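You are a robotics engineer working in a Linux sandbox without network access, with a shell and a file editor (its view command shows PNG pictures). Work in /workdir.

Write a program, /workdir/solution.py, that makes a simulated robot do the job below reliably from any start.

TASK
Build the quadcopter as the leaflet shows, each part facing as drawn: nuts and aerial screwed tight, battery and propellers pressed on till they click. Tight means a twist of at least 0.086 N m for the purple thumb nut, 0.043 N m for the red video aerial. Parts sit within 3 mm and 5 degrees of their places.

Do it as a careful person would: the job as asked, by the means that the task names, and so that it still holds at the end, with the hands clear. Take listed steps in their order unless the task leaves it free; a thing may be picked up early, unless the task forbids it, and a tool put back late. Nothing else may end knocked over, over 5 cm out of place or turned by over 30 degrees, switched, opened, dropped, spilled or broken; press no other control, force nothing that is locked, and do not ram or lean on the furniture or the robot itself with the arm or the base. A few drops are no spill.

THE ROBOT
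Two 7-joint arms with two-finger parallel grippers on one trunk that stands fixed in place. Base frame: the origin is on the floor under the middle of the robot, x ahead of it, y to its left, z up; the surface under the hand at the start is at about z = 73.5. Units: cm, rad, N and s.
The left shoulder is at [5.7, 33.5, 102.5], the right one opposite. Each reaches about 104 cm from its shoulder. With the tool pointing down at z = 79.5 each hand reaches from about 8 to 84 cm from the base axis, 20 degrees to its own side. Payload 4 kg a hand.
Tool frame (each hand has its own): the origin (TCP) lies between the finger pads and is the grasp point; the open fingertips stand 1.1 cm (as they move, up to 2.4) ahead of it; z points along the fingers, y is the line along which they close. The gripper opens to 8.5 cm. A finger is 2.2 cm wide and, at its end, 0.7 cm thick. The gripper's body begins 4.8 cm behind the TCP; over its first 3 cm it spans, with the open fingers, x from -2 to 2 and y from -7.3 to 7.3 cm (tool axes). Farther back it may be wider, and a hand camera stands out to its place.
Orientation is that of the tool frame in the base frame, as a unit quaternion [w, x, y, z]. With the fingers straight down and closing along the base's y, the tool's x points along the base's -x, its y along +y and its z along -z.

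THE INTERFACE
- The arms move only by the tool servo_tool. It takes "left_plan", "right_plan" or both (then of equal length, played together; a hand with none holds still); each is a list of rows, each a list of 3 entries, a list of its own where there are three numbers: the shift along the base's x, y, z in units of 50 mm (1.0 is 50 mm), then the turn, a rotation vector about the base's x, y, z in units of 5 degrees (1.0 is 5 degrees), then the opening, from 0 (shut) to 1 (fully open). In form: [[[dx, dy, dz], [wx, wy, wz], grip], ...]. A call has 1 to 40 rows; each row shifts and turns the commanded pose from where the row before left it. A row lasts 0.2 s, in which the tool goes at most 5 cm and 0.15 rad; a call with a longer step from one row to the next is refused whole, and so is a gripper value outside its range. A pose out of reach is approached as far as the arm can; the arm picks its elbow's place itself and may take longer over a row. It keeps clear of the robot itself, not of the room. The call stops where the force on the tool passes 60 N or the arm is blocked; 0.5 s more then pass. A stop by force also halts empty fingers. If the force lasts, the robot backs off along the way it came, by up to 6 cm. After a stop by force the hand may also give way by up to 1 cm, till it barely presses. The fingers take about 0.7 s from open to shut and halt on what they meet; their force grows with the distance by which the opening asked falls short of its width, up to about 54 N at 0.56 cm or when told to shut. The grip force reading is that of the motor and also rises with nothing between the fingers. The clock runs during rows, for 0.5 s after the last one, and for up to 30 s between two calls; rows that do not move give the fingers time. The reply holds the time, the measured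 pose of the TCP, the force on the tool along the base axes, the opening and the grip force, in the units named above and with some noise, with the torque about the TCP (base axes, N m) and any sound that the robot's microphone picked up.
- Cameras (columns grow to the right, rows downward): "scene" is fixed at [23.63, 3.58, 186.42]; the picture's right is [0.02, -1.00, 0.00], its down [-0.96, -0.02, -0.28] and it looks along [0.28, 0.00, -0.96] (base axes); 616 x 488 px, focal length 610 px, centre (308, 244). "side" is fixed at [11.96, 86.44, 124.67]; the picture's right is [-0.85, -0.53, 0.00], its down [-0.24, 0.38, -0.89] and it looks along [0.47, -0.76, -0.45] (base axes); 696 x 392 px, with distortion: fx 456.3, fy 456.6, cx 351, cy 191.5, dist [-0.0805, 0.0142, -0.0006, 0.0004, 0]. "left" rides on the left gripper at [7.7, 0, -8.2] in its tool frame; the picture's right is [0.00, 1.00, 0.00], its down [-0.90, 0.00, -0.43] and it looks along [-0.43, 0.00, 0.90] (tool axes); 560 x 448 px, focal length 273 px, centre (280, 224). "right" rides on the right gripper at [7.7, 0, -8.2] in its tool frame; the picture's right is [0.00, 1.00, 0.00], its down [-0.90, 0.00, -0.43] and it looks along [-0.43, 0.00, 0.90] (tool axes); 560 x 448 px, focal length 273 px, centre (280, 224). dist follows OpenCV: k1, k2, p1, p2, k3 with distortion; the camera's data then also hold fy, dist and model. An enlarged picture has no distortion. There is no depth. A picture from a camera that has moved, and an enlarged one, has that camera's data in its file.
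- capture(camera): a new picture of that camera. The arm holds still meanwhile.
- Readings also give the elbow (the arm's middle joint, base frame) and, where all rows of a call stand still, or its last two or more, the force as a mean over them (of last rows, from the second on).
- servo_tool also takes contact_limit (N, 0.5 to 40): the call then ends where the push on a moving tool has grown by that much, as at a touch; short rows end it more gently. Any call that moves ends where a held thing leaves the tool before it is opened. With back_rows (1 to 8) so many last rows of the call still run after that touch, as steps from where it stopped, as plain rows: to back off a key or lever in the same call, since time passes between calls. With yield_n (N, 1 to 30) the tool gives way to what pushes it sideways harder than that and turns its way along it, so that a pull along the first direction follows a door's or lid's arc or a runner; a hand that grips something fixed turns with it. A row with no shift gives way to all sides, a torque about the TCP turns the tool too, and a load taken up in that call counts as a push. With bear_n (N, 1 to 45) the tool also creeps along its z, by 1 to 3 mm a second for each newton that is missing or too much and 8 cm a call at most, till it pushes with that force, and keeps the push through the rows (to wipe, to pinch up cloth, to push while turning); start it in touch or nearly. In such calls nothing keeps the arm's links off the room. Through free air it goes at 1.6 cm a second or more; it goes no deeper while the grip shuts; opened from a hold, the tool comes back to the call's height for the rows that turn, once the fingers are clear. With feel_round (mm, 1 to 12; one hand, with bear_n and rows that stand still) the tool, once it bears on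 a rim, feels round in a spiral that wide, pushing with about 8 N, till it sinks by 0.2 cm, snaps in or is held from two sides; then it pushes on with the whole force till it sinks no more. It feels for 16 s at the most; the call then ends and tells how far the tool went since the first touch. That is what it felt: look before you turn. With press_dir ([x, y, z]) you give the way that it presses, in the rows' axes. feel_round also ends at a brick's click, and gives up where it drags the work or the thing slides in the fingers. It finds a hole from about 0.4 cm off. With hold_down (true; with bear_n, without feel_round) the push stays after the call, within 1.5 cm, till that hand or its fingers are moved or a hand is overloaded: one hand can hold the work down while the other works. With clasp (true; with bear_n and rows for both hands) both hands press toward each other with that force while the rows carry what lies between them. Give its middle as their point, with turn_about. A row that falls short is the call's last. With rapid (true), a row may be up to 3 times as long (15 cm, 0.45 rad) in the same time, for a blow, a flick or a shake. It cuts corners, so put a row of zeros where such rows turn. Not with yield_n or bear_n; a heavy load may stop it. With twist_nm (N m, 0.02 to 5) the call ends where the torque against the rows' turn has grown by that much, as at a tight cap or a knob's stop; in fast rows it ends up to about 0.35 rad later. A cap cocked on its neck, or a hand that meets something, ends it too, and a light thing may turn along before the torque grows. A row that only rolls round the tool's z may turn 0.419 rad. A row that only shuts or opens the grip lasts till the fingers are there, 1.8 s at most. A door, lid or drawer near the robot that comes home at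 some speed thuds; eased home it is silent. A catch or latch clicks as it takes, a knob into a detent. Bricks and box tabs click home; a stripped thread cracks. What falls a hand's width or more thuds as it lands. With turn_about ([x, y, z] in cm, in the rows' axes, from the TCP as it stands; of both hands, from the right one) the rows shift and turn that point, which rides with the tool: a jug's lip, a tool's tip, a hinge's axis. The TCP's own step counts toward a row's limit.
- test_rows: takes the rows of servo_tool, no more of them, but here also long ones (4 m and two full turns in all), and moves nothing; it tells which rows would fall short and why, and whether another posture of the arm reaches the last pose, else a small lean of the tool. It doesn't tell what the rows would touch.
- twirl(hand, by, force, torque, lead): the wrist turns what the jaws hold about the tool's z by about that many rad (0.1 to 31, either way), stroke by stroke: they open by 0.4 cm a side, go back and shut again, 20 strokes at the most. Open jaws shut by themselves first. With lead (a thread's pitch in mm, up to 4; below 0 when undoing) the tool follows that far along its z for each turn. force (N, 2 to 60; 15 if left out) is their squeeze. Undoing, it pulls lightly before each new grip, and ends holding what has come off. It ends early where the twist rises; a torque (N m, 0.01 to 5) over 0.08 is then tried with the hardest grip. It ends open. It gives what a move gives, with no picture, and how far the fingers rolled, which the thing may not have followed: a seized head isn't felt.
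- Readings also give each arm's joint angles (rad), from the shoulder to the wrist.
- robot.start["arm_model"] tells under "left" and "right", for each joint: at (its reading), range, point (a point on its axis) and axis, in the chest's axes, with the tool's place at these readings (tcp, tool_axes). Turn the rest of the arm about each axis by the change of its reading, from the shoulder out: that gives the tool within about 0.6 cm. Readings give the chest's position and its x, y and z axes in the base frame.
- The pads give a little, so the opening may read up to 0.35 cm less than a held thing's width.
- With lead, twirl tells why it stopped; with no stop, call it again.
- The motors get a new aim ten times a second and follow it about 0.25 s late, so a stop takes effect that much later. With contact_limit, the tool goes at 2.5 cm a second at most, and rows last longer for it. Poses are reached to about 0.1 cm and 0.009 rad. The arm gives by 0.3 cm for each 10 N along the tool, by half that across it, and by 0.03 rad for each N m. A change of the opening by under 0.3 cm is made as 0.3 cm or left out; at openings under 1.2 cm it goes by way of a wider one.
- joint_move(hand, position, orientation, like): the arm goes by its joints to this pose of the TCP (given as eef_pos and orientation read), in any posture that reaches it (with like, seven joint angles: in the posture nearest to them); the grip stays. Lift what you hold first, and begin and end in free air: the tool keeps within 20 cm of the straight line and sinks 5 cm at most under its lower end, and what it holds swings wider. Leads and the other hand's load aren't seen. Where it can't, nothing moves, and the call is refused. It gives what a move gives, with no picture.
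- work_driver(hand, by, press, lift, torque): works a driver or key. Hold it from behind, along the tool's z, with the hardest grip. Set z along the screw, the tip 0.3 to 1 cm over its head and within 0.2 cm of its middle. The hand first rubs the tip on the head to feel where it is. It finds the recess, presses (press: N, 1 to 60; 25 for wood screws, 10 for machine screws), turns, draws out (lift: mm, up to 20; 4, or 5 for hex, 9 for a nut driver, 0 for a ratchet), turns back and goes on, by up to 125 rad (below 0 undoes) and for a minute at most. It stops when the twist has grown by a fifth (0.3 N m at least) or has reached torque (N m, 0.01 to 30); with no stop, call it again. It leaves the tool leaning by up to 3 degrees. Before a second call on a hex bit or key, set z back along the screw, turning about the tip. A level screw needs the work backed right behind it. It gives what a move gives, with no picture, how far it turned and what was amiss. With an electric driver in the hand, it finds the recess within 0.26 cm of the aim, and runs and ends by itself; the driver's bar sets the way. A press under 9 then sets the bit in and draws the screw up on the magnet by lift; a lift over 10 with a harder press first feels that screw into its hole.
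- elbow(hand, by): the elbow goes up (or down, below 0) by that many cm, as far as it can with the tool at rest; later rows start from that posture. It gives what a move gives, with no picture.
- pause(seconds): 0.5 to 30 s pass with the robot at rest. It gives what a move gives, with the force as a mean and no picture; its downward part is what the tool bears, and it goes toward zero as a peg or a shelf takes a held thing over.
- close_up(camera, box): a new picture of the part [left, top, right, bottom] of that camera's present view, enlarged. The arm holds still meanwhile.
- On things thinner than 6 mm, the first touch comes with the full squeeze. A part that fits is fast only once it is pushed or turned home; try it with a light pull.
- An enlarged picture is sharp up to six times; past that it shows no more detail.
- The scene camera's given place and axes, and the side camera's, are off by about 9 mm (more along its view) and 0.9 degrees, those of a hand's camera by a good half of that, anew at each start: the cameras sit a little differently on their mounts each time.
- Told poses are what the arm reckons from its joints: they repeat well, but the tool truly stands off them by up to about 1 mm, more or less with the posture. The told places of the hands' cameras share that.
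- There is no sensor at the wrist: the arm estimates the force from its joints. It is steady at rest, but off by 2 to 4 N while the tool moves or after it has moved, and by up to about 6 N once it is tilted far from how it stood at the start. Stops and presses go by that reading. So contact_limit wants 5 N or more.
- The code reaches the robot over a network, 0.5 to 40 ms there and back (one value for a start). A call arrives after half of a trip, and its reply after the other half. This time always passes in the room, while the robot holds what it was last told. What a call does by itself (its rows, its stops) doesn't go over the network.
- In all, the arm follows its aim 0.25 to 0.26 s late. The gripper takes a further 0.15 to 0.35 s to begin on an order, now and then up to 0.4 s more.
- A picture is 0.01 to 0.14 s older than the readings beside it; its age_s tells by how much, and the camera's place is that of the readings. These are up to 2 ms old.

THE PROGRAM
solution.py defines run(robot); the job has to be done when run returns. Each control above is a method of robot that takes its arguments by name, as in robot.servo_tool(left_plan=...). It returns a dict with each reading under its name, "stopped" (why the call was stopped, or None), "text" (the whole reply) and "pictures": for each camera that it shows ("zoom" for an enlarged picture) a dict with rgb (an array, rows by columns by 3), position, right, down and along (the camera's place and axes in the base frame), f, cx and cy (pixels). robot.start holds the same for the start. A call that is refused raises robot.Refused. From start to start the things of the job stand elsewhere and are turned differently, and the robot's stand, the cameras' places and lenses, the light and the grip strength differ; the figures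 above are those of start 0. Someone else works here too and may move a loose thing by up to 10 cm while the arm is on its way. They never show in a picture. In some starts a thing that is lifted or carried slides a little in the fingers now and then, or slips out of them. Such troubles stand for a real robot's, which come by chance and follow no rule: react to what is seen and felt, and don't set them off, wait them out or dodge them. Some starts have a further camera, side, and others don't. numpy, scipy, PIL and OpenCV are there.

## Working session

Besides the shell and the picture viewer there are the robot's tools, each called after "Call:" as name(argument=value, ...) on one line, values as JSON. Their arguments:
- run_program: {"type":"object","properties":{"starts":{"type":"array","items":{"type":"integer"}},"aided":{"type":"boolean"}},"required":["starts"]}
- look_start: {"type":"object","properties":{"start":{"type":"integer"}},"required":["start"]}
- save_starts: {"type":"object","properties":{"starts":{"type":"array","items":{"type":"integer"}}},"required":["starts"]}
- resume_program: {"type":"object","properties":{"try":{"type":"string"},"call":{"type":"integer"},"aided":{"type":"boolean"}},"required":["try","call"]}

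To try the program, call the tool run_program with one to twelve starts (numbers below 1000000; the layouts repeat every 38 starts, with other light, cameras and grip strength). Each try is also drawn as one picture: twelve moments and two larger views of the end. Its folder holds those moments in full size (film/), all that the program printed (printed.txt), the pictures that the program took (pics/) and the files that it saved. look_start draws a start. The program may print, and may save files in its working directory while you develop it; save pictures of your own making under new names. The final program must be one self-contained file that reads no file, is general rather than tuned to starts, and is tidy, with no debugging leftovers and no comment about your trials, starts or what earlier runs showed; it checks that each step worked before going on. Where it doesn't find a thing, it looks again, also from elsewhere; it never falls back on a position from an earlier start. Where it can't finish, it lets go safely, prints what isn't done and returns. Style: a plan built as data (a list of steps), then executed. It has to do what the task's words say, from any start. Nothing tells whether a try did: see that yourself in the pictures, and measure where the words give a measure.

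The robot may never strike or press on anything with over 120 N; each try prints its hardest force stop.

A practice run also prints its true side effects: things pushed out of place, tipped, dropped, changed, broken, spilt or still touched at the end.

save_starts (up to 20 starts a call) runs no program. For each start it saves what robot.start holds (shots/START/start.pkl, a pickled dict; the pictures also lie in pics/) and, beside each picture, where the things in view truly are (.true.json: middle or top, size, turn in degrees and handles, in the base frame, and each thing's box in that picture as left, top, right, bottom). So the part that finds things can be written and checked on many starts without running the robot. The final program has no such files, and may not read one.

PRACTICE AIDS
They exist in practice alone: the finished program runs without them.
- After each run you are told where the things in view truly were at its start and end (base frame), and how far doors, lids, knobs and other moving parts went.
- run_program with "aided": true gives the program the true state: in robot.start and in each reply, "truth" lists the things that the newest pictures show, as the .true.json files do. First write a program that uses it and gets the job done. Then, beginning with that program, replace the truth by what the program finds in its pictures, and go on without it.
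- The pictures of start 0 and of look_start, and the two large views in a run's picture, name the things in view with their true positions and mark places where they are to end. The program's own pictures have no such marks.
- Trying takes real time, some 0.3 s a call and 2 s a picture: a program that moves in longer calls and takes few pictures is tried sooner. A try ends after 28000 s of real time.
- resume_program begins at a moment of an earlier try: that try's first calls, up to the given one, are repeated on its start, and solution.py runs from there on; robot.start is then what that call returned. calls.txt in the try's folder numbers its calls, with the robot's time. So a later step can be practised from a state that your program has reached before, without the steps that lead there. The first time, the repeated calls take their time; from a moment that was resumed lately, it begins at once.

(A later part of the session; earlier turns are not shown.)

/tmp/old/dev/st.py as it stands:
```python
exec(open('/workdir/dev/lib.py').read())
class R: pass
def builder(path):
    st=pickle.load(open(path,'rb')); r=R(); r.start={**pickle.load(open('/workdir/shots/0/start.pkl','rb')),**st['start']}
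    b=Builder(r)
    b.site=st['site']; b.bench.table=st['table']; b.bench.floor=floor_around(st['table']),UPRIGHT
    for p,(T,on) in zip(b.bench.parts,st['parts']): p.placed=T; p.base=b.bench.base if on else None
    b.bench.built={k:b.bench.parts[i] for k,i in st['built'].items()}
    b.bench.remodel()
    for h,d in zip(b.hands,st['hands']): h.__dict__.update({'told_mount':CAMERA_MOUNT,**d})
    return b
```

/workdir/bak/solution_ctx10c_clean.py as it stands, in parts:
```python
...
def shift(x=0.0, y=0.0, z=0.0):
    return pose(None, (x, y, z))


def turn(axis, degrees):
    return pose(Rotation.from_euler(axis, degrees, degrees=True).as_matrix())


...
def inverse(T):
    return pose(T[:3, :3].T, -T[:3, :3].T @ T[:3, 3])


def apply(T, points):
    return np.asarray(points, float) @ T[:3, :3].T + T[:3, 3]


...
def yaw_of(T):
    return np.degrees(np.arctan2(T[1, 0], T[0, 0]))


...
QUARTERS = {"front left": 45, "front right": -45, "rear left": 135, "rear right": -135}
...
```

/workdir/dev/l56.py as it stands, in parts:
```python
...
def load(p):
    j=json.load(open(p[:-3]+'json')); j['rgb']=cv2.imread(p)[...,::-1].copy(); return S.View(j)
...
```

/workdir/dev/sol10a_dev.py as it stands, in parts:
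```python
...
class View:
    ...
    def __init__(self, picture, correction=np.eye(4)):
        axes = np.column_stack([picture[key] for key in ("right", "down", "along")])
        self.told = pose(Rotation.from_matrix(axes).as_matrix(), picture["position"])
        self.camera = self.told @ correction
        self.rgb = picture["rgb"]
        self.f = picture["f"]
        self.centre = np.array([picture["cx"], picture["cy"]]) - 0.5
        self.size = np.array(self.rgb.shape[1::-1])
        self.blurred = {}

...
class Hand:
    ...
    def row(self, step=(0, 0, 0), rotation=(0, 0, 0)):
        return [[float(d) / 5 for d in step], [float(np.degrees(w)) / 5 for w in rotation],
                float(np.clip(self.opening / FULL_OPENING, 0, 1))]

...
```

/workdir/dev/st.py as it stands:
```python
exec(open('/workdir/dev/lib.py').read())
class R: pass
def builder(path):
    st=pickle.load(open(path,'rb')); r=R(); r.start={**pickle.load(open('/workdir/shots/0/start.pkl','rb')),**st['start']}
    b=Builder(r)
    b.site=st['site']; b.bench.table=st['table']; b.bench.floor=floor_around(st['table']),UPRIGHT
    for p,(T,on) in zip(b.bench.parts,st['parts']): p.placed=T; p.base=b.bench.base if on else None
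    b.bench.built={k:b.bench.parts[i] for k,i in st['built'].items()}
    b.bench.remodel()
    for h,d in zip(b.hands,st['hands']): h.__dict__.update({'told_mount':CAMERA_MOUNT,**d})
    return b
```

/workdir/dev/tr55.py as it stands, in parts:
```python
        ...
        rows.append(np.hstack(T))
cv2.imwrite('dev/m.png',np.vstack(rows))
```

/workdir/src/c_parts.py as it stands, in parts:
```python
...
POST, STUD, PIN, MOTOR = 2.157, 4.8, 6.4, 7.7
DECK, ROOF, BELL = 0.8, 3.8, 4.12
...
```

```bash
cd /workdir; python3 dev/v55.py
```

```text
28 max offset 0.17 cm max turn 2 deg nuts on [-135, -45, 45, 135] | yellow prop at -45 hub off 0.07 spin 0 | z same True
29 max offset 0.13 cm max turn 2 deg nuts on [-135, -45, 45, 135] | yellow prop at -45 hub off 0.22 spin 2 | z same True
30 max offset 0.12 cm max turn 2 deg nuts on [-135, -45, 45, 135] | yellow prop at 135 hub off 0.10 spin 0 | z same True
31 max offset 0.14 cm max turn 2 deg nuts on [-135, -45, 45, 135] | yellow prop at -45 hub off 0.06 spin 2 | z same True
32 max offset 0.17 cm max turn 1 deg nuts on [-135, -45, 45, 135] | yellow prop at -45 hub off 0.07 spin -1 | z same True
33 max offset 0.17 cm max turn 2 deg nuts on [-135, -45, 45, 135] | yellow prop at 135 hub off 0.18 spin 2 | z same True
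34 max offset 0.22 cm max turn 2 deg nuts on [-135, -45, 45, 135] | yellow prop at -45 hub off 0.11 spin 0 | z same True
35 max offset 0.19 cm max turn 3 deg nuts on [-135, -45, 45, 135] | yellow prop at -45 hub off 0.23 spin 3 | z same True
36 max offset 0.15 cm max turn 2 deg nuts on [-135, -45, 45, 135] | yellow prop at 135 hub off 0.12 spin 1 | z same True
37 max offset 0.08 cm max turn 2 deg nuts on [-135, -45, 45, 135] | yellow prop at 135 hub off 0.11 spin 0 | z same True
```

View /workdir/runs/059_start276/film.png

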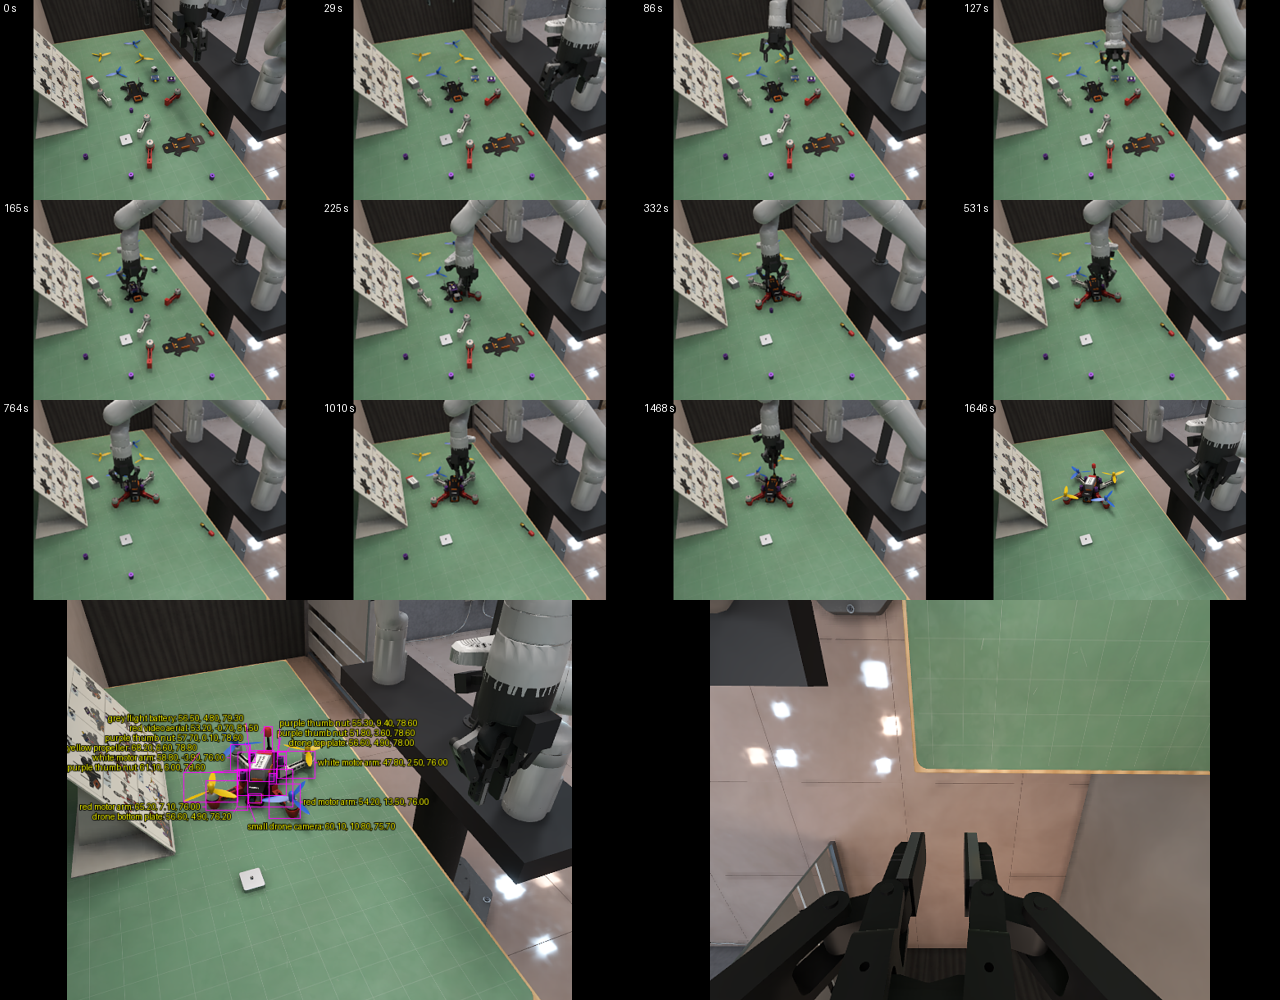

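```bash
cd /workdir
cat > dev/skew.py <<'EOF'
exec(open('/workdir/dev/st.py').read())
for d in sorted(glob.glob('/workdir/runs/'+sys.argv[1]+'_*')):
    fs=sorted(glob.glob(d+'/state_*.pkl'),key=lambda p:int(p.split('_')[-1][:-4]))
    b=builder(fs[-1]); bench=b.bench; out=[]
    for q,ang in QUARTERS.items():
        arm=bench.built.get(f'{q} arm')
        if arm is None: continue
        nom=turn('z',ang)@shift(STUD,0,0.04); off=inverse(nom)@arm.placed
        m=apply(off,(MOTOR,0,BELL))-(MOTOR,0,BELL)
        out.append(f"yaw{yaw_of(off):+.1f} root({off[0,3]:+.2f},{off[1,3]:+.2f}) motor({m[0]:+.2f},{m[1]:+.2f},{m[2]:+.2f})")
    print(d[-8:],' | '.join(out))
EOF
python3 dev/skew.py 054; grep -n "def motor_arm" -A14 src/c_parts.py; grep -n "def bottom_plate" -A14 src/c_parts.py; sed -n 1,18p src/c_parts.py
```

```text
start168 yaw+0.1 root(-0.01,-0.00) motor(-0.01,+0.00,-0.01) | yaw+0.1 root(-0.01,-0.01) motor(-0.01,+0.01,-0.01) | yaw+0.3 root(-0.02,-0.03) motor(-0.02,+0.02,-0.00) | yaw+0.1 root(-0.00,-0.01) motor(-0.00,+0.01,-0.01)
_start17 yaw-0.0 root(-0.04,+0.00) motor(-0.04,-0.00,-0.01) | yaw+0.1 root(-0.02,-0.01) motor(-0.02,+0.01,-0.01) | yaw+0.2 root(-0.07,-0.01) motor(-0.07,+0.02,-0.01) | yaw+0.1 root(-0.00,-0.01) motor(-0.00,+0.01,-0.01)
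start191 yaw+0.1 root(-0.01,-0.01) motor(-0.01,+0.00,-0.01) | yaw+0.2 root(-0.02,-0.02) motor(-0.02,+0.01,-0.01) | yaw+0.4 root(-0.11,-0.03) motor(-0.11,+0.03,-0.00) | yaw+0.1 root(-0.01,-0.01) motor(-0.01,+0.00,-0.01)
start194 yaw+0.0 root(-0.01,-0.00) motor(-0.01,+0.00,-0.00) | yaw+0.1 root(-0.01,-0.01) motor(-0.01,+0.00,+0.00) | yaw+0.4 root(-0.00,-0.03) motor(-0.00,+0.02,-0.00) | yaw+0.1 root(-0.00,-0.01) motor(-0.00,+0.00,+0.00)
start197 yaw+0.2 root(-0.01,-0.02) motor(-0.01,+0.01,+0.00) | yaw+0.2 root(+0.00,-0.02) motor(+0.00,+0.01,+0.00) | yaw+0.5 root(-0.01,-0.04) motor(-0.01,+0.03,+0.00) | yaw+0.3 root(+0.00,-0.02) motor(+0.00,+0.01,+0.00)
start200 yaw-0.1 root(-0.01,+0.00) motor(-0.01,-0.00,-0.01) | yaw+0.1 root(-0.02,-0.01) motor(-0.02,+0.01,+0.00) | yaw+0.2 root(-0.00,-0.02) motor(-0.00,+0.01,-0.01) | yaw+0.3 root(-0.01,-0.02) motor(-0.01,+0.02,-0.01)
start203 yaw+0.2 root(-0.03,-0.01) motor(-0.03,+0.01,-0.01) | yaw+0.5 root(-0.05,-0.03) motor(-0.05,+0.04,-0.02) | yaw+0.9 root(-0.07,-0.06) motor(-0.07,+0.06,-0.01) | yaw+0.1 root(+0.00,-0.01) motor(+0.00,+0.01,-0.01)
start206 yaw+0.1 root(-0.02,-0.01) motor(-0.02,+0.00,-0.00) | yaw+0.2 root(-0.01,-0.02) motor(-0.01,+0.01,-0.00) | yaw+0.9 root(-0.04,-0.06) motor(-0.05,+0.06,+0.00) | yaw+0.2 root(-0.01,-0.02) motor(-0.01,+0.01,-0.00)
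start209 yaw+0.1 root(-0.01,-0.01) motor(-0.01,+0.01,-0.01) | yaw+0.2 root(-0.01,-0.01) motor(-0.01,+0.01,-0.00) | yaw+0.4 root(-0.05,-0.03) motor(-0.05,+0.03,-0.00) | yaw+0.2 root(-0.01,-0.01) motor(-0.01,+0.01,+0.00)
start212 yaw+0.1 root(-0.01,-0.01) motor(-0.01,+0.00,-0.00) | yaw+0.3 root(+0.01,-0.03) motor(+0.01,+0.01,+0.00) | yaw+0.3 root(-0.02,-0.02) motor(-0.02,+0.02,-0.00) | yaw+0.2 root(+0.00,-0.02) motor(+0.00,+0.01,-0.00)
start215 yaw+0.1 root(-0.01,-0.01) motor(-0.01,+0.00,+0.00) | yaw+0.0 root(-0.02,+0.00) motor(-0.02,+0.00,+0.00) | yaw+0.2 root(-0.01,-0.01) motor(-0.01,+0.01,-0.00) | yaw+0.2 root(-0.01,-0.02) motor(-0.01,+0.01,+0.00)
4_start9 yaw+0.1 root(+0.00,-0.01) motor(+0.00,+0.00,-0.00) | yaw+0.3 root(-0.01,-0.03) motor(-0.01,+0.01,-0.00) | yaw+0.4 root(-0.03,-0.03) motor(-0.03,+0.02,-0.00) | yaw+0.3 root(-0.01,-0.02) motor(-0.01,+0.01,+0.00)
63:def motor_arm(paint):
64-    """The origin lies under the stud's hole, and x points toward the motor."""
65-    windings = around([block(0.61, 1.0, 0.195, BELL, BELL + 0.01, "orange")], range(0, 360, 60))
66-    motor = [lathe(0, 0, [(1.13, 0), (1.6, 1.61), (1.6, 2.21)], paint),
67-             lathe(0, 0, [(1.35, 2.21), (1.35, 2.64)], "black"),
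68-             lathe(0, 0, [(1.4, 2.64), (1.4, 3.74), (1.16, BELL)], "steel"),
69-             spot(0, 0, 1.16, BELL, "white"), peg(0, 0.255, BELL, 4.95, "steel"), *windings]
70-    return [block(-0.805, 0.805, 0.805, DECK, ROOF, paint, 0.22), spot(0, 0, 0.226, ROOF),
71-            block(0, 2.41, 0.805, DECK, 2.2, paint, 0.22), spot(PIN - STUD, 0, 0.226, 2.2),
72-            block(2.2, 6.7, 0.7, 0.99, 2.14, paint), block(2.2, 6.5, 0.267, 2.14, 2.31, "black"),
73-            *[block(x - 0.4, x + 0.4, 0.71, 1.26, 1.86, "black") for x in (3.3, 4.5, 5.7)],
74-            lathe(3.2, 0, [(0.5, 0), (0.5, 0.99)], paint, 12), *[solid.moved(shift(MOTOR)) for solid in motor]]
75-
76-
77-def thumb_nut():
27:def bottom_plate():
28-    seat = rails(1.03, 1.55, DECK, 1.6, (0, 180)) + rails(1.23, 1.33, DECK, 1.6, (90, 270))
29-    pegs = [peg(STUD, 0.2, DECK, 5.38, "steel"), peg(PIN, 0.19, DECK, 1.6, "steel"), peg(POST, 0.14, DECK, 3.4, "brass")]
30-    return plate(7.1, 0.5, DECK) + around(pegs, CORNERS) + [wall.moved(shift(6.4)) for wall in seat]
31-
32-
33-def top_plate():
34-    return [*plate(5.7, 0, 0.28), *around([spot(STUD, 0, 0.24, 0.28, "unsure")], CORNERS),
35-            *rails(3.64, 1.2, 0.28, 0.97, (0, 180)), *rails(1.79, 1.6, 0.28, 1.28, (90, 270)),
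36-            *[block(-3.2, -2.4, 0.26, 0.28, 0.29, "brass", y=y) for y in (-0.6, 0.6)],
37-            lathe(0, 0, [(0.56, 0.28), (0.56, 0.48)], "brass", 6).moved(flat(-6.4, 0, 30)),
38-            peg(-6.4, 0.3, 0.48, 1.19, "brass", 0.2)]
39-
40-
41-def board(paint):
# ----------------------------------------------------------------------------
# The parts. Each has x toward the drone's nose, z up and z = 0 at its foot.
# ----------------------------------------------------------------------------

CORNERS = (45, 135, 225, 315)
POST, STUD, PIN, MOTOR = 2.157, 4.8, 6.4, 7.7
DECK, ROOF, BELL = 0.8, 3.8, 4.12


def plate(tab_end, z0, z1):
    body = [(8.0, 1.4), (7.3, 2.1), (-7.0, 2.1), (-7.7, 1.4), (-7.7, -1.4), (-7.0, -2.1), (7.3, -2.1), (8.0, -1.4)]
    return [prism(body, z0, z1, "black"), block(-2.6, 2.6, 3.3, z0, z1, "black"),
            *around([block(3, tab_end, 1.1, z0, z1, "black")], CORNERS)]


def peg(x, radius, z0, z1, paint, cone=0.3):
    return lathe(x, 0, [(radius, z0), (radius, z1 - cone), (0.45 * radius, z1)], paint, 12)
```

```bash
cd /workdir; cat > dev/v59.py <<'EOF'
import numpy as np
D={
266:"54.9 -1.4 76.2 -154;55.4 -2.2 75.0 -154;55.0 -1.4 76.0 -154;51.9 4.8 75.7 -153;54.9 -1.4 78.0 -154;57.8 7.1 76.0 73;46.4 1.3 76.0 163;63.6 -4.3 76.0 -17;52.2 -10.1 76.0 -107;59.5 -3.0 78.6 156;50.4 0.1 78.6 -164;53.4 -6.0 78.6 -108;56.5 3.1 78.6 -115;57.8 -7.2 81.5 132;55.0 -1.5 79.3 -154;59.9 9.3 78.8 -47",
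269:"53.0 -5.2 76.2 80;52.1 -5.0 75.0 80;52.9 -5.1 76.0 80;59.8 -6.4 75.7 80;53.0 -5.2 78.0 80;58.1 -12.5 76.0 -53;60.3 0.1 76.0 36;47.7 2.2 76.0 127;45.5 -10.4 76.0 -143;56.8 -2.4 78.6 -106;55.6 -9.1 78.6 91;49.0 -7.9 78.6 41;50.2 -1.2 78.6 175;46.6 -4.0 81.5 -114;52.9 -5.1 79.3 80;61.1 -16.5 78.8 -53",
272:"51.4 1.2 76.2 -131;52.2 0.5 75.0 -131;51.5 1.1 76.0 -131;46.2 5.7 75.7 -131;51.4 1.2 78.0 -131;50.8 10.1 76.0 96;42.5 0.4 76.0 -174;60.5 1.8 76.0 6;52.2 -7.9 76.0 -84;46.7 0.8 78.6 -32;56.3 1.4 78.6 -170;51.8 -3.7 78.6 -52;51.2 5.9 78.6 -50;56.3 -3.1 81.5 136;51.5 1.1 79.3 -131;49.2 12.6 78.8 -144",
276:"56.6 4.9 76.2 149;56.1 4.1 75.0 149;56.5 4.8 76.0 149;60.1 10.8 75.7 150;56.6 4.9 78.0 149;54.2 13.5 76.0 106;65.2 7.1 76.0 16;58.8 -3.9 76.0 -73;47.8 2.5 76.0 -164;51.8 3.6 78.6 177;55.3 9.4 78.6 51;61.1 6.0 78.6 77;57.7 0.1 78.6 -153;53.2 -0.7 81.5 -50;56.5 4.8 79.3 149;68.2 6.6 78.8 -104",
279:"53.1 -5.1 76.2 167;52.9 -6.1 75.0 167;53.0 -5.3 76.0 167;54.6 1.6 75.7 167;53.1 -5.1 78.0 167;60.6 -0.4 76.0 34;48.1 2.3 76.0 124;57.9 -12.9 76.0 -56;45.4 -10.2 76.0 -146;50.5 -1.2 78.6 -117;57.1 -2.7 78.6 92;55.6 -9.3 78.6 -4;49.0 -7.8 78.6 42;51.6 -11.5 81.5 144;53.0 -5.3 79.3 167;63.6 0.0 78.8 -87",
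284:"53.1 -1.6 76.2 155;52.7 -2.5 75.0 155;53.0 -1.7 76.0 155;55.9 4.6 75.7 157;53.1 -1.6 78.0 155;61.5 1.5 76.0 22;49.8 6.7 76.0 112;44.6 -5.0 76.0 -158;56.3 -10.2 76.0 -68;51.4 2.8 78.6 142;54.7 -6.2 78.6 169;57.5 0.0 78.6 -164;48.5 -3.4 78.6 -118;50.4 -7.5 81.5 -91;53.0 -1.7 79.3 155;40.0 -6.9 78.8 -157",
288:"59.8 -25.5 76.2 8;59.7 -24.6 75.0 8;59.8 -25.4 76.0 8;60.8 -32.3 75.7 8;59.8 -25.5 78.0 8;67.0 -30.8 76.0 -37;54.4 -32.6 76.0 -127;65.3 -18.2 76.0 53;52.6 -20.0 76.0 145;63.6 -28.3 78.6 79;62.7 -21.5 78.6 108;56.0 -22.4 78.6 42;56.9 -29.2 78.6 71;59.0 -19.0 81.5 68;59.8 -25.4 79.3 7;51.4 -36.6 78.8 -127",
291:"60.3 -21.5 76.2 -76;61.2 -21.3 75.0 -77;60.4 -21.5 76.0 -76;53.6 -23.1 75.7 -76;60.3 -21.5 78.0 -76;52.6 -16.8 76.0 151;55.8 -29.2 76.0 -119;68.2 -26.0 76.0 -29;65.0 -13.7 76.0 61;57.9 -25.5 78.6 131;56.3 -18.9 78.6 -105;62.9 -17.3 78.6 177;64.5 -23.9 78.6 7;66.6 -19.9 81.5 -100;60.4 -21.4 79.3 -77;49.6 -16.7 78.8 -89",
295:"52.2 -5.2 76.2 -102;53.1 -5.4 75.0 -102;52.3 -5.2 76.0 -102;45.5 -3.8 75.7 -102;52.2 -5.2 78.0 -102;44.8 -10.2 76.0 -146;47.4 2.3 76.0 124;59.9 -0.2 76.0 35;57.3 -12.8 76.0 -56;54.9 -9.3 78.6 136;49.7 -1.2 78.6 -57;48.3 -7.8 78.6 99;56.4 -2.6 78.6 163;58.6 -6.6 81.5 136;52.3 -5.2 79.3 -102;44.8 3.8 78.8 -116",
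297:"60.1 -3.8 76.2 -158;60.4 -4.7 75.0 -158;60.1 -3.9 76.0 -158;57.5 2.6 75.7 -158;60.1 -3.8 78.0 -158;51.8 -0.6 76.0 160;63.5 4.5 76.0 69;56.8 -12.3 76.0 -111;68.5 -7.3 76.0 -21;64.6 -5.8 78.6 107;55.7 -2.1 78.6 7;58.3 -8.4 78.6 -8;62.0 0.5 78.6 -3;62.6 -9.9 81.5 -174;60.1 -3.9 79.3 -158;55.0 -17.0 78.8 -111",
298:"61.5 23.9 76.2 64;60.7 24.3 75.0 64;61.4 23.9 76.0 64;67.7 20.8 75.7 65;61.5 23.9 78.0 64;69.9 26.9 76.0 20;64.4 15.4 76.0 -69;58.4 32.4 76.0 111;52.9 20.9 76.0 -159;56.8 22.4 78.6 -38;62.9 19.4 78.6 73;59.8 28.5 78.6 -60;65.9 25.5 78.6 73;55.6 26.8 81.5 115;61.4 23.9 79.3 64;64.1 12.5 78.8 170",
302:"55.9 -0.7 76.2 -124;56.7 -1.3 75.0 -124;56.0 -0.8 76.0 -124;50.2 3.1 75.7 -124;55.9 -0.7 78.0 -124;47.2 -2.6 76.0 -167;54.2 8.1 76.0 103;57.9 -9.6 76.0 -77;64.9 1.1 76.0 13;55.1 3.9 78.6 13;60.8 0.1 78.6 12;57.0 -5.5 78.6 -144;51.3 -1.7 78.6 49;61.3 -4.4 81.5 -105;56.0 -0.8 79.3 -124;59.8 -11.9 78.8 43"}
EOF
cat > dev/skew2.py <<'EOF'
"""skew2.py v59.py ...: arm skew and hub offset from pasted true poses; the base pose is fitted to all core parts"""
import numpy as np,sys,io,contextlib
ALL={}
for f in sys.argv[1:]:
    with contextlib.redirect_stdout(io.StringIO()): exec(open(f).read())
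    ALL.update(D)
w=lambda a,p=360:(a+p/2)%p-p/2
e=lambda ang,r:r*np.exp(1j*np.radians(ang))
H=[];S=[]
for s,t in ALL.items():
    a=np.array([r.split() for r in t.split(';')],float); z=a[:,0]+1j*a[:,1]; nose=a[0,3]-90
    loc=(z-z[0])*e(-nose,1)+0.15
    qs=[min((45,-45,135,-135),key=lambda q:abs(loc[k]-e(q,4.8))) for k in range(9,13)]
    best=None
    nom=np.array([0.15,*[e(q,4.8) for q in qs],-6.4]); obs=z[[0,9,10,11,12,13]]
    for d in np.arange(-.5,.51,.05):
        o=(obs-nom*e(nose+d,1)).mean(); c=(abs(obs-o-nom*e(nose+d,1))**2).sum()
        if best is None or c<best[0]: best=c,d,o
    _,d,o=best; nose+=d; loc=(z-o)*e(-nose,1); row={}
    for k in range(5,9):
        q=min((45,-45,135,-135),key=lambda q:abs(loc[k]-e(q,9.05))); row[q]=(w(a[k,3]-nose-q),(loc[k]*e(-q,1)).imag); S.append(row[q])
    hub=loc[15]-e(a[15,3]-nose,1.57); q=min((45,-45,135,-135),key=lambda q:abs(hub-e(q,12.5))); h=hub*e(-q,1)-12.5; H.append(h)
    print(s,' '.join('%+.1f/%+.2f'%row[q] for q in (45,-45,135,-135)),'| hub',q,'radial %+.2f sideways %+.2f'%(h.real,h.imag))
S=np.array(S); print('median skew',np.median(S,0).round(2),'mean of those over 1.2 deg',S[S[:,0]>1.2].mean(0).round(3), np.percentile(S[:,0],[10,25,50,75,90]).round(1))
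H=np.array(H); print('hub',np.sort(abs(H)).round(2))
EOF
python3 dev/skew2.py dev/v55.py dev/v59.py; grep -E "measure_drone|twirl|> mount|tighten" runs/054_start200/log.txt | sed -n '/mount front left nut/,/mount battery/p' | cut -c1-150 | head -90
```

```text
28 -0.6/+0.03 +1.4/+0.06 +2.4/+0.19 +1.4/+0.13 | hub -45 radial -0.02 sideways +0.05
29 +2.4/+0.17 +2.4/+0.18 +2.4/+0.09 +2.4/+0.10 | hub -45 radial -0.08 sideways +0.30
30 +1.5/+0.13 +2.5/+0.13 +1.5/+0.09 +2.5/+0.19 | hub 135 radial -0.04 sideways +0.20
31 +2.3/+0.16 +2.4/+0.03 +1.3/+0.05 +1.4/-0.01 | hub -45 radial -0.02 sideways +0.15
32 -0.6/-0.11 +0.4/+0.06 +1.4/+0.05 +1.4/+0.08 | hub -45 radial -0.04 sideways +0.03
33 +2.2/+0.18 +2.2/+0.11 +2.2/+0.10 +2.2/+0.13 | hub 135 radial +0.01 sideways +0.22
34 +1.8/+0.15 +0.8/+0.08 +1.8/+0.09 +1.8/+0.14 | hub -45 radial +0.03 sideways +0.07
35 +1.7/+0.13 +1.7/+0.16 +1.7/+0.10 +2.7/+0.13 | hub -45 radial -0.03 sideways +0.19
36 +1.5/+0.09 +0.5/+0.05 +1.5/+0.12 +2.5/+0.20 | hub 135 radial -0.03 sideways +0.23
37 +0.5/+0.13 +2.5/+0.11 +1.5/+0.09 +0.5/+0.07 | hub 135 radial -0.01 sideways +0.20
266 +1.8/+0.13 +1.8/+0.06 +1.8/+0.17 +1.8/+0.09 | hub -45 radial +0.03 sideways +0.16
269 +1.3/+0.10 +2.3/+0.10 +2.3/+0.08 +2.3/+0.11 | hub -45 radial -0.07 sideways +0.23
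272 +2.3/+0.13 +2.4/+0.13 +2.3/+0.12 +2.4/+0.12 | hub -45 radial -0.04 sideways +0.24
276 +1.7/+0.05 +1.7/+0.09 +1.6/+0.06 +2.7/+0.10 | hub -45 radial +0.05 sideways +0.24
279 +1.9/+0.18 +1.9/+0.10 +1.9/+0.13 +1.9/+0.04 | hub -45 radial -0.01 sideways +0.21
284 +1.6/+0.09 +1.6/+0.04 +1.6/+0.14 +1.6/+0.09 | hub 135 radial -0.04 sideways +0.25
288 +0.5/+0.06 +0.5/+0.13 +0.5/-0.01 +2.5/+0.14 | hub -45 radial -0.03 sideways +0.17
291 +2.3/+0.12 +2.4/+0.12 +2.3/+0.14 +2.4/+0.09 | hub -45 radial +0.02 sideways +0.27
295 +1.3/+0.11 +1.3/+0.08 +1.3/+0.09 +2.3/+0.14 | hub -45 radial -0.02 sideways +0.12
297 +2.6/+0.11 +1.6/+0.16 +1.6/+0.11 +1.6/+0.12 | hub 135 radial -0.04 sideways +0.21
298 +1.2/+0.03 +2.2/+0.13 +2.2/+0.07 +2.2/+0.17 | hub -45 radial -0.01 sideways +0.29
302 +2.1/+0.09 +2.0/+0.11 +2.1/+0.16 +2.0/+0.18 | hub 135 radial -0.05 sideways +0.26
median skew [1.8  0.11] mean of those over 1.2 deg [1.958 0.114] [0.7 1.5 1.8 2.3 2.4]
hub [0.05 0.05 0.08 0.12 0.16 0.16 0.17 0.19 0.2  0.21 0.21 0.22 0.22 0.23
 0.24 0.24 0.25 0.25 0.26 0.27 0.29 0.31]
[257] > mount front left nut real 688
[266]   fit#266 measure_drone drone score 0.88 n740 d[-0.0, 0.04, -0.0] rot[0.0, -0.0, -0.1]
[268]   fit#268 measure_drone drone score 0.89 n766 d[0.03, -0.02, -0.01] rot[0.0, -0.0, -0.1]
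[271] l twirl {'hand': 'left','by': 13,'force': 15,'torque': 0.05,'lead': 0.7} t505 p[45.34,5.13,81.38] e[0.0,0.0,0.0] w2.27 F[-1.8,-1.1,0.6] fingers 
[273]   fit#273 measure_drone drone score 0.86 n627 d[-0.15, -0.06, 0.01] rot[0.0, -0.0, -0.4]
[275] l twirl {'hand': 'left','by': 13,'force': 15,'torque': 0.05,'lead': 0.7} t568 p[45.15,5.05,81.27] e[0.0,0.0,0.0] w2.27 F[-1.1,-0.9,0.1] fingers 
[277]   fit#277 measure_drone drone score 0.84 n681 d[-0.11, -0.08, 0.0] rot[0.0, -0.0, 0.2]
[279] l twirl {'hand': 'left','by': 13,'force': 15,'torque': 0.05,'lead': 0.7} t625 p[45.18,5.07,81.11] e[0.0,0.0,0.0] w2.35 F[-0.4,0.1,2.1] fingers r
[281]   fit#281 measure_drone drone score 0.95 n613 d[0.04, 0.03, -0.0] rot[0.0, 0.0, -0.3]
[282] > tighten real 1236
[298] < tighten 0.149
[300]   fit#300 measure_drone drone score 0.87 n806 d[0.06, -0.01, -0.0] rot[-0.0, 0.0, -0.4]
[300] > mount front right nut real 1297
[309]   fit#309 measure_drone drone score 0.85 n897 d[0.0, -0.07, -0.0] rot[-0.0, 0.0, 0.1]
[311]   fit#311 measure_drone drone score 0.84 n855 d[-0.02, 0.01, -0.0] rot[-0.0, 0.0, -0.1]
[314] l twirl {'hand': 'left','by': 13,'force': 15,'torque': 0.05,'lead': 0.7} t725 p[51.22,8.4,81.55] e[0.0,0.0,0.0] w2.4 F[1.7,0.7,1.1] fingers roll
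[316]   fit#316 measure_drone drone score 0.81 n657 d[0.05, 0.01, -0.0] rot[0.0, -0.0, -0.0]
[318] l twirl {'hand': 'left','by': 13,'force': 15,'torque': 0.05,'lead': 0.7} t786 p[51.14,8.36,81.19] e[0.0,0.0,0.0] w2.27 F[-0.7,1.1,1.1] fingers r
[320]   fit#320 measure_drone drone score 0.85 n606 d[-0.05, 0.03, 0.0] rot[0.0, -0.0, 0.6]
[322] l twirl {'hand': 'left','by': 13,'force': 15,'torque': 0.05,'lead': 0.7} t843 p[51.12,8.29,81.23] e[0.0,0.0,0.0] w2.27 F[1.4,-1.2,-0.1] fingers 
[324]   fit#324 measure_drone drone score 0.77 n796 d[-0.02, -0.05, 0.0] rot[0.0, -0.0, 0.4]
[325] > tighten real 1755
[341] < tighten 0.342
[343]   fit#343 measure_drone drone score 0.77 n733 d[-0.0, 0.06, 0.0] rot[0.0, -0.0, -0.5]
[343] > mount rear left nut real 1810
[352]   fit#352 measure_drone drone score 0.82 n931 d[-0.09, 0.03, -0.0] rot[-0.0, -0.0, -0.1]
[354]   fit#354 measure_drone drone score 0.83 n909 d[0.02, -0.01, -0.0] rot[-0.0, -0.0, -0.0]
[357] l twirl {'hand': 'left','by': 13,'force': 15,'torque': 0.05,'lead': 0.7} t935 p[48.56,-0.84,81.65] e[0.0,0.0,0.0] w2.35 F[0.9,0.8,-0.6] fingers 
[359]   fit#359 measure_drone drone score 0.90 n776 d[0.11, 0.05, 0.0] rot[-0.0, 0.0, 0.3]
[361] l twirl {'hand': 'left','by': 13,'force': 15,'torque': 0.05,'lead': 0.7} t998 p[48.52,-0.89,81.42] e[0.0,0.0,0.0] w2.27 F[1.1,-0.4,1.2] fingers 
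[363]   fit#363 measure_drone drone score 0.94 n417 d[-0.06, -0.05, -0.0] rot[0.0, 0.0, -0.2]
[365] l twirl {'hand': 'left','by': 13,'force': 15,'torque': 0.05,'lead': 0.7} t1064 p[48.55,-0.79,81.12] e[0.0,0.0,0.0] w2.27 F[0.2,-0.8,2.1] fingers
[367]   fit#367 measure_drone drone score 0.84 n776 d[0.04, 0.07, 0.0] rot[-0.0, -0.0, 1.0]
[368] > tighten real 2263
[384] < tighten 0.294
[386]   fit#386 measure_drone drone score 0.85 n796 d[-0.01, 0.05, -0.0] rot[-0.0, -0.0, -0.6]
[386] > mount rear right nut real 2331
[460] > mount rear right nut real 2479
[495]   fit#495 measure_drone drone score 0.74 n738 d[-0.14, -0.02, -0.01] rot[0.0, -0.0, -0.2]
[497]   fit#497 measure_drone drone score 0.76 n721 d[0.01, -0.01, -0.01] rot[0.0, -0.0, -0.0]
[499]   fit#499 measure_drone drone score 0.75 n715 d[-0.02, 0.0, -0.01] rot[0.0, -0.0, 0.0]
[501]   fit#501 measure_drone drone score 0.75 n717 d[-0.02, 0.03, -0.01] rot[0.0, -0.0, 0.0]
[505] r twirl {'hand': 'right','by': 13,'force': 15,'torque': 0.05,'lead': 0.7} t1369 p[54.33,2.65,81.41] e[0.0,0.0,0.0] w2.48 F[-0.4,-0.7,0.1] finger
[507]   fit#507 measure_drone drone score 0.80 n726 d[-0.01, 0.01, -0.0] rot[-0.0, -0.0, -1.6]
[509] r twirl {'hand': 'right','by': 13,'force': 15,'torque': 0.05,'lead': 0.7} t1432 p[54.36,2.44,81.26] e[0.0,0.0,0.0] w2.48 F[-1.6,-0.3,-0.3] finge
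[511]   fit#511 measure_drone drone score 0.83 n541 d[0.03, -0.04, -0.0] rot[0.0, -0.0, -0.3]
[513] r twirl {'hand': 'right','by': 13,'force': 15,'torque': 0.05,'lead': 0.7} t1490 p[54.41,2.53,81.0] e[0.0,0.0,0.0] w2.4 F[-2.2,0.4,0.4] fingers r
[515]   fit#515 measure_drone drone score 0.81 n757 d[0.01, 0.07, -0.0] rot[0.0, -0.0, -0.9]
[516] > tighten real 2993
[532] < tighten 0.219
[534]   fit#534 measure_drone drone score 0.83 n858 d[0.05, 0.05, -0.0] rot[0.0, -0.0, -0.9]
[534] > mount aerial real 3059
[557]   fit#557 measure_drone drone score 0.77 n892 d[0.01, -0.01, 0.0] rot[0.0, 0.0, 0.3]
[559]   fit#559 measure_drone drone score 0.75 n882 d[-0.01, 0.0, -0.0] rot[-0.0, -0.0, -0.1]
[562] l twirl {'hand': 'left','by': 13,'force': 15,'torque': 0.05,'lead': 0.7} t1601 p[52.6,-1.58,85.7] e[0.0,0.0,0.0] w2.65 F[0.2,-0.4,1.4] fingers r
[564]   fit#564 measure_drone drone score 0.87 n565 d[-0.04, 0.15, 0.01] rot[0.0, 0.0, -0.5]
[566] l twirl {'hand': 'left','by': 13,'force': 15,'torque': 0.05,'lead': 0.7} t1642 p[52.57,-1.7,85.63] e[0.0,0.0,0.0] w2.65 F[1.3,-0.3,-1.0] fingers
[568]   fit#568 measure_drone drone score 0.85 n552 d[-0.01, -0.1, -0.0] rot[-0.0, -0.0, -0.3]
[569] > tighten real 3345
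[585] < tighten 0.264
[587]   fit#587 measure_drone drone score 0.84 n782 d[0.21, 0.1, 0.0] rot[0.0, -0.0, -1.6]
[587] > mount battery real 3396
```

```bash
cd /workdir
cat > dev/p59.py <<'EOF'
import glob,cv2,numpy as np,os,json,sys
exec(open(sys.argv[2]).read())
rows=[]
for s,t in D.items():
    b=np.array(t.split(';')[0].split(),float); nose=b[3]-90
    z=sorted(glob.glob(f'runs/{sys.argv[1]}_start{s}/pics/*_zoom.json'),key=lambda p:int(os.path.basename(p).split('_')[0]))[-70:]
    tips=[]
    for p in z:
        j=json.load(open(p)); j=j.get('camera',j) if isinstance(j.get('camera'),dict) else j
        R=np.column_stack([j['right'],j['down'],j['along']]); M=np.array([[0,-0.9026,-0.4305],[1,0,0],[0,-0.4305,0.9026]])
        tips.append(np.array(j['position'])-R@M.T@np.array([7.695,0,-8.084]))
    tips=np.array(tips); row=[]
    for q,name in ((45,'FL'),(-45,'FR'),(135,'RL'),(-135,'RR')):
        m=b[0]+1j*b[1]+12.5*np.exp(1j*np.radians(nose+q))
        k=np.flatnonzero((abs(tips[:,0]+1j*tips[:,1]-m)<2.5)&(tips[:,2]<90))[-1]
        im=cv2.resize(cv2.imread(z[k][:-4]+'png'),(250,200),interpolation=cv2.INTER_AREA); cv2.putText(im,f"{s} {name}",(4,20),0,0.6,(255,255,255),2); row.append(im)
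    rows.append(np.hstack(row))
cv2.imwrite('dev/m.png',np.vstack([np.hstack(rows[i:i+2]) for i in range(0,len(rows),2)]))
EOF
python3 dev/p59.py 059 dev/v59.py
```

```text
Traceback (most recent call last):
  File "/workdir/dev/p59.py", line 15, in <module>
    k=np.flatnonzero((abs(tips[:,0]+1j*tips[:,1]-m)<2.5)&(tips[:,2]<90))[-1]
      ~~~~~~~~~~~~~~~~~~~~~~~~~~~~~~~~~~~~~~~~~~~~~~~~~~~~~~~~~~~~~~~~~~^^^^
IndexError: index -1 is out of bounds for axis 0 with size 0
```

View /workdir/dev/m.png

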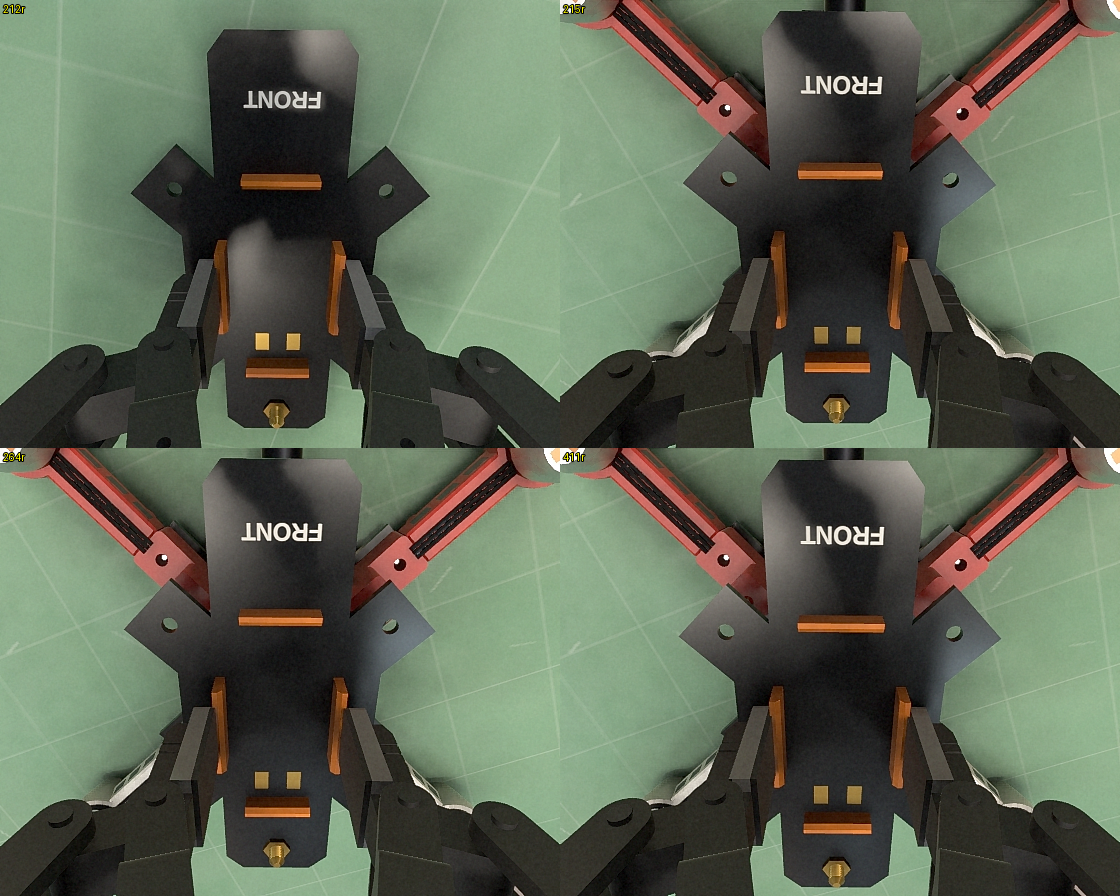

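```bash
cd /workdir; python3 - <<'EOF'
s=open('dev/p59.py').read()
s=s.replace("[-70:]","[-110:]").replace("        k=np.flatnonzero((abs(tips[:,0]+1j*tips[:,1]-m)<2.5)&(tips[:,2]<90))[-1]\n","""        d=np.where(tips[:,2]<90,abs(tips[:,0]+1j*tips[:,1]-m),99); ks=np.flatnonzero(d<2.5)
        if not len(ks): print(s,name,'nearest',d.min().round(1))
        k=ks[-1] if len(ks) else d.argmin()
""")
open('dev/p59.py','w').write(s)
EOF
python3 dev/p59.py 059 dev/v59.py
```

```text
297 RL nearest 3.1
```

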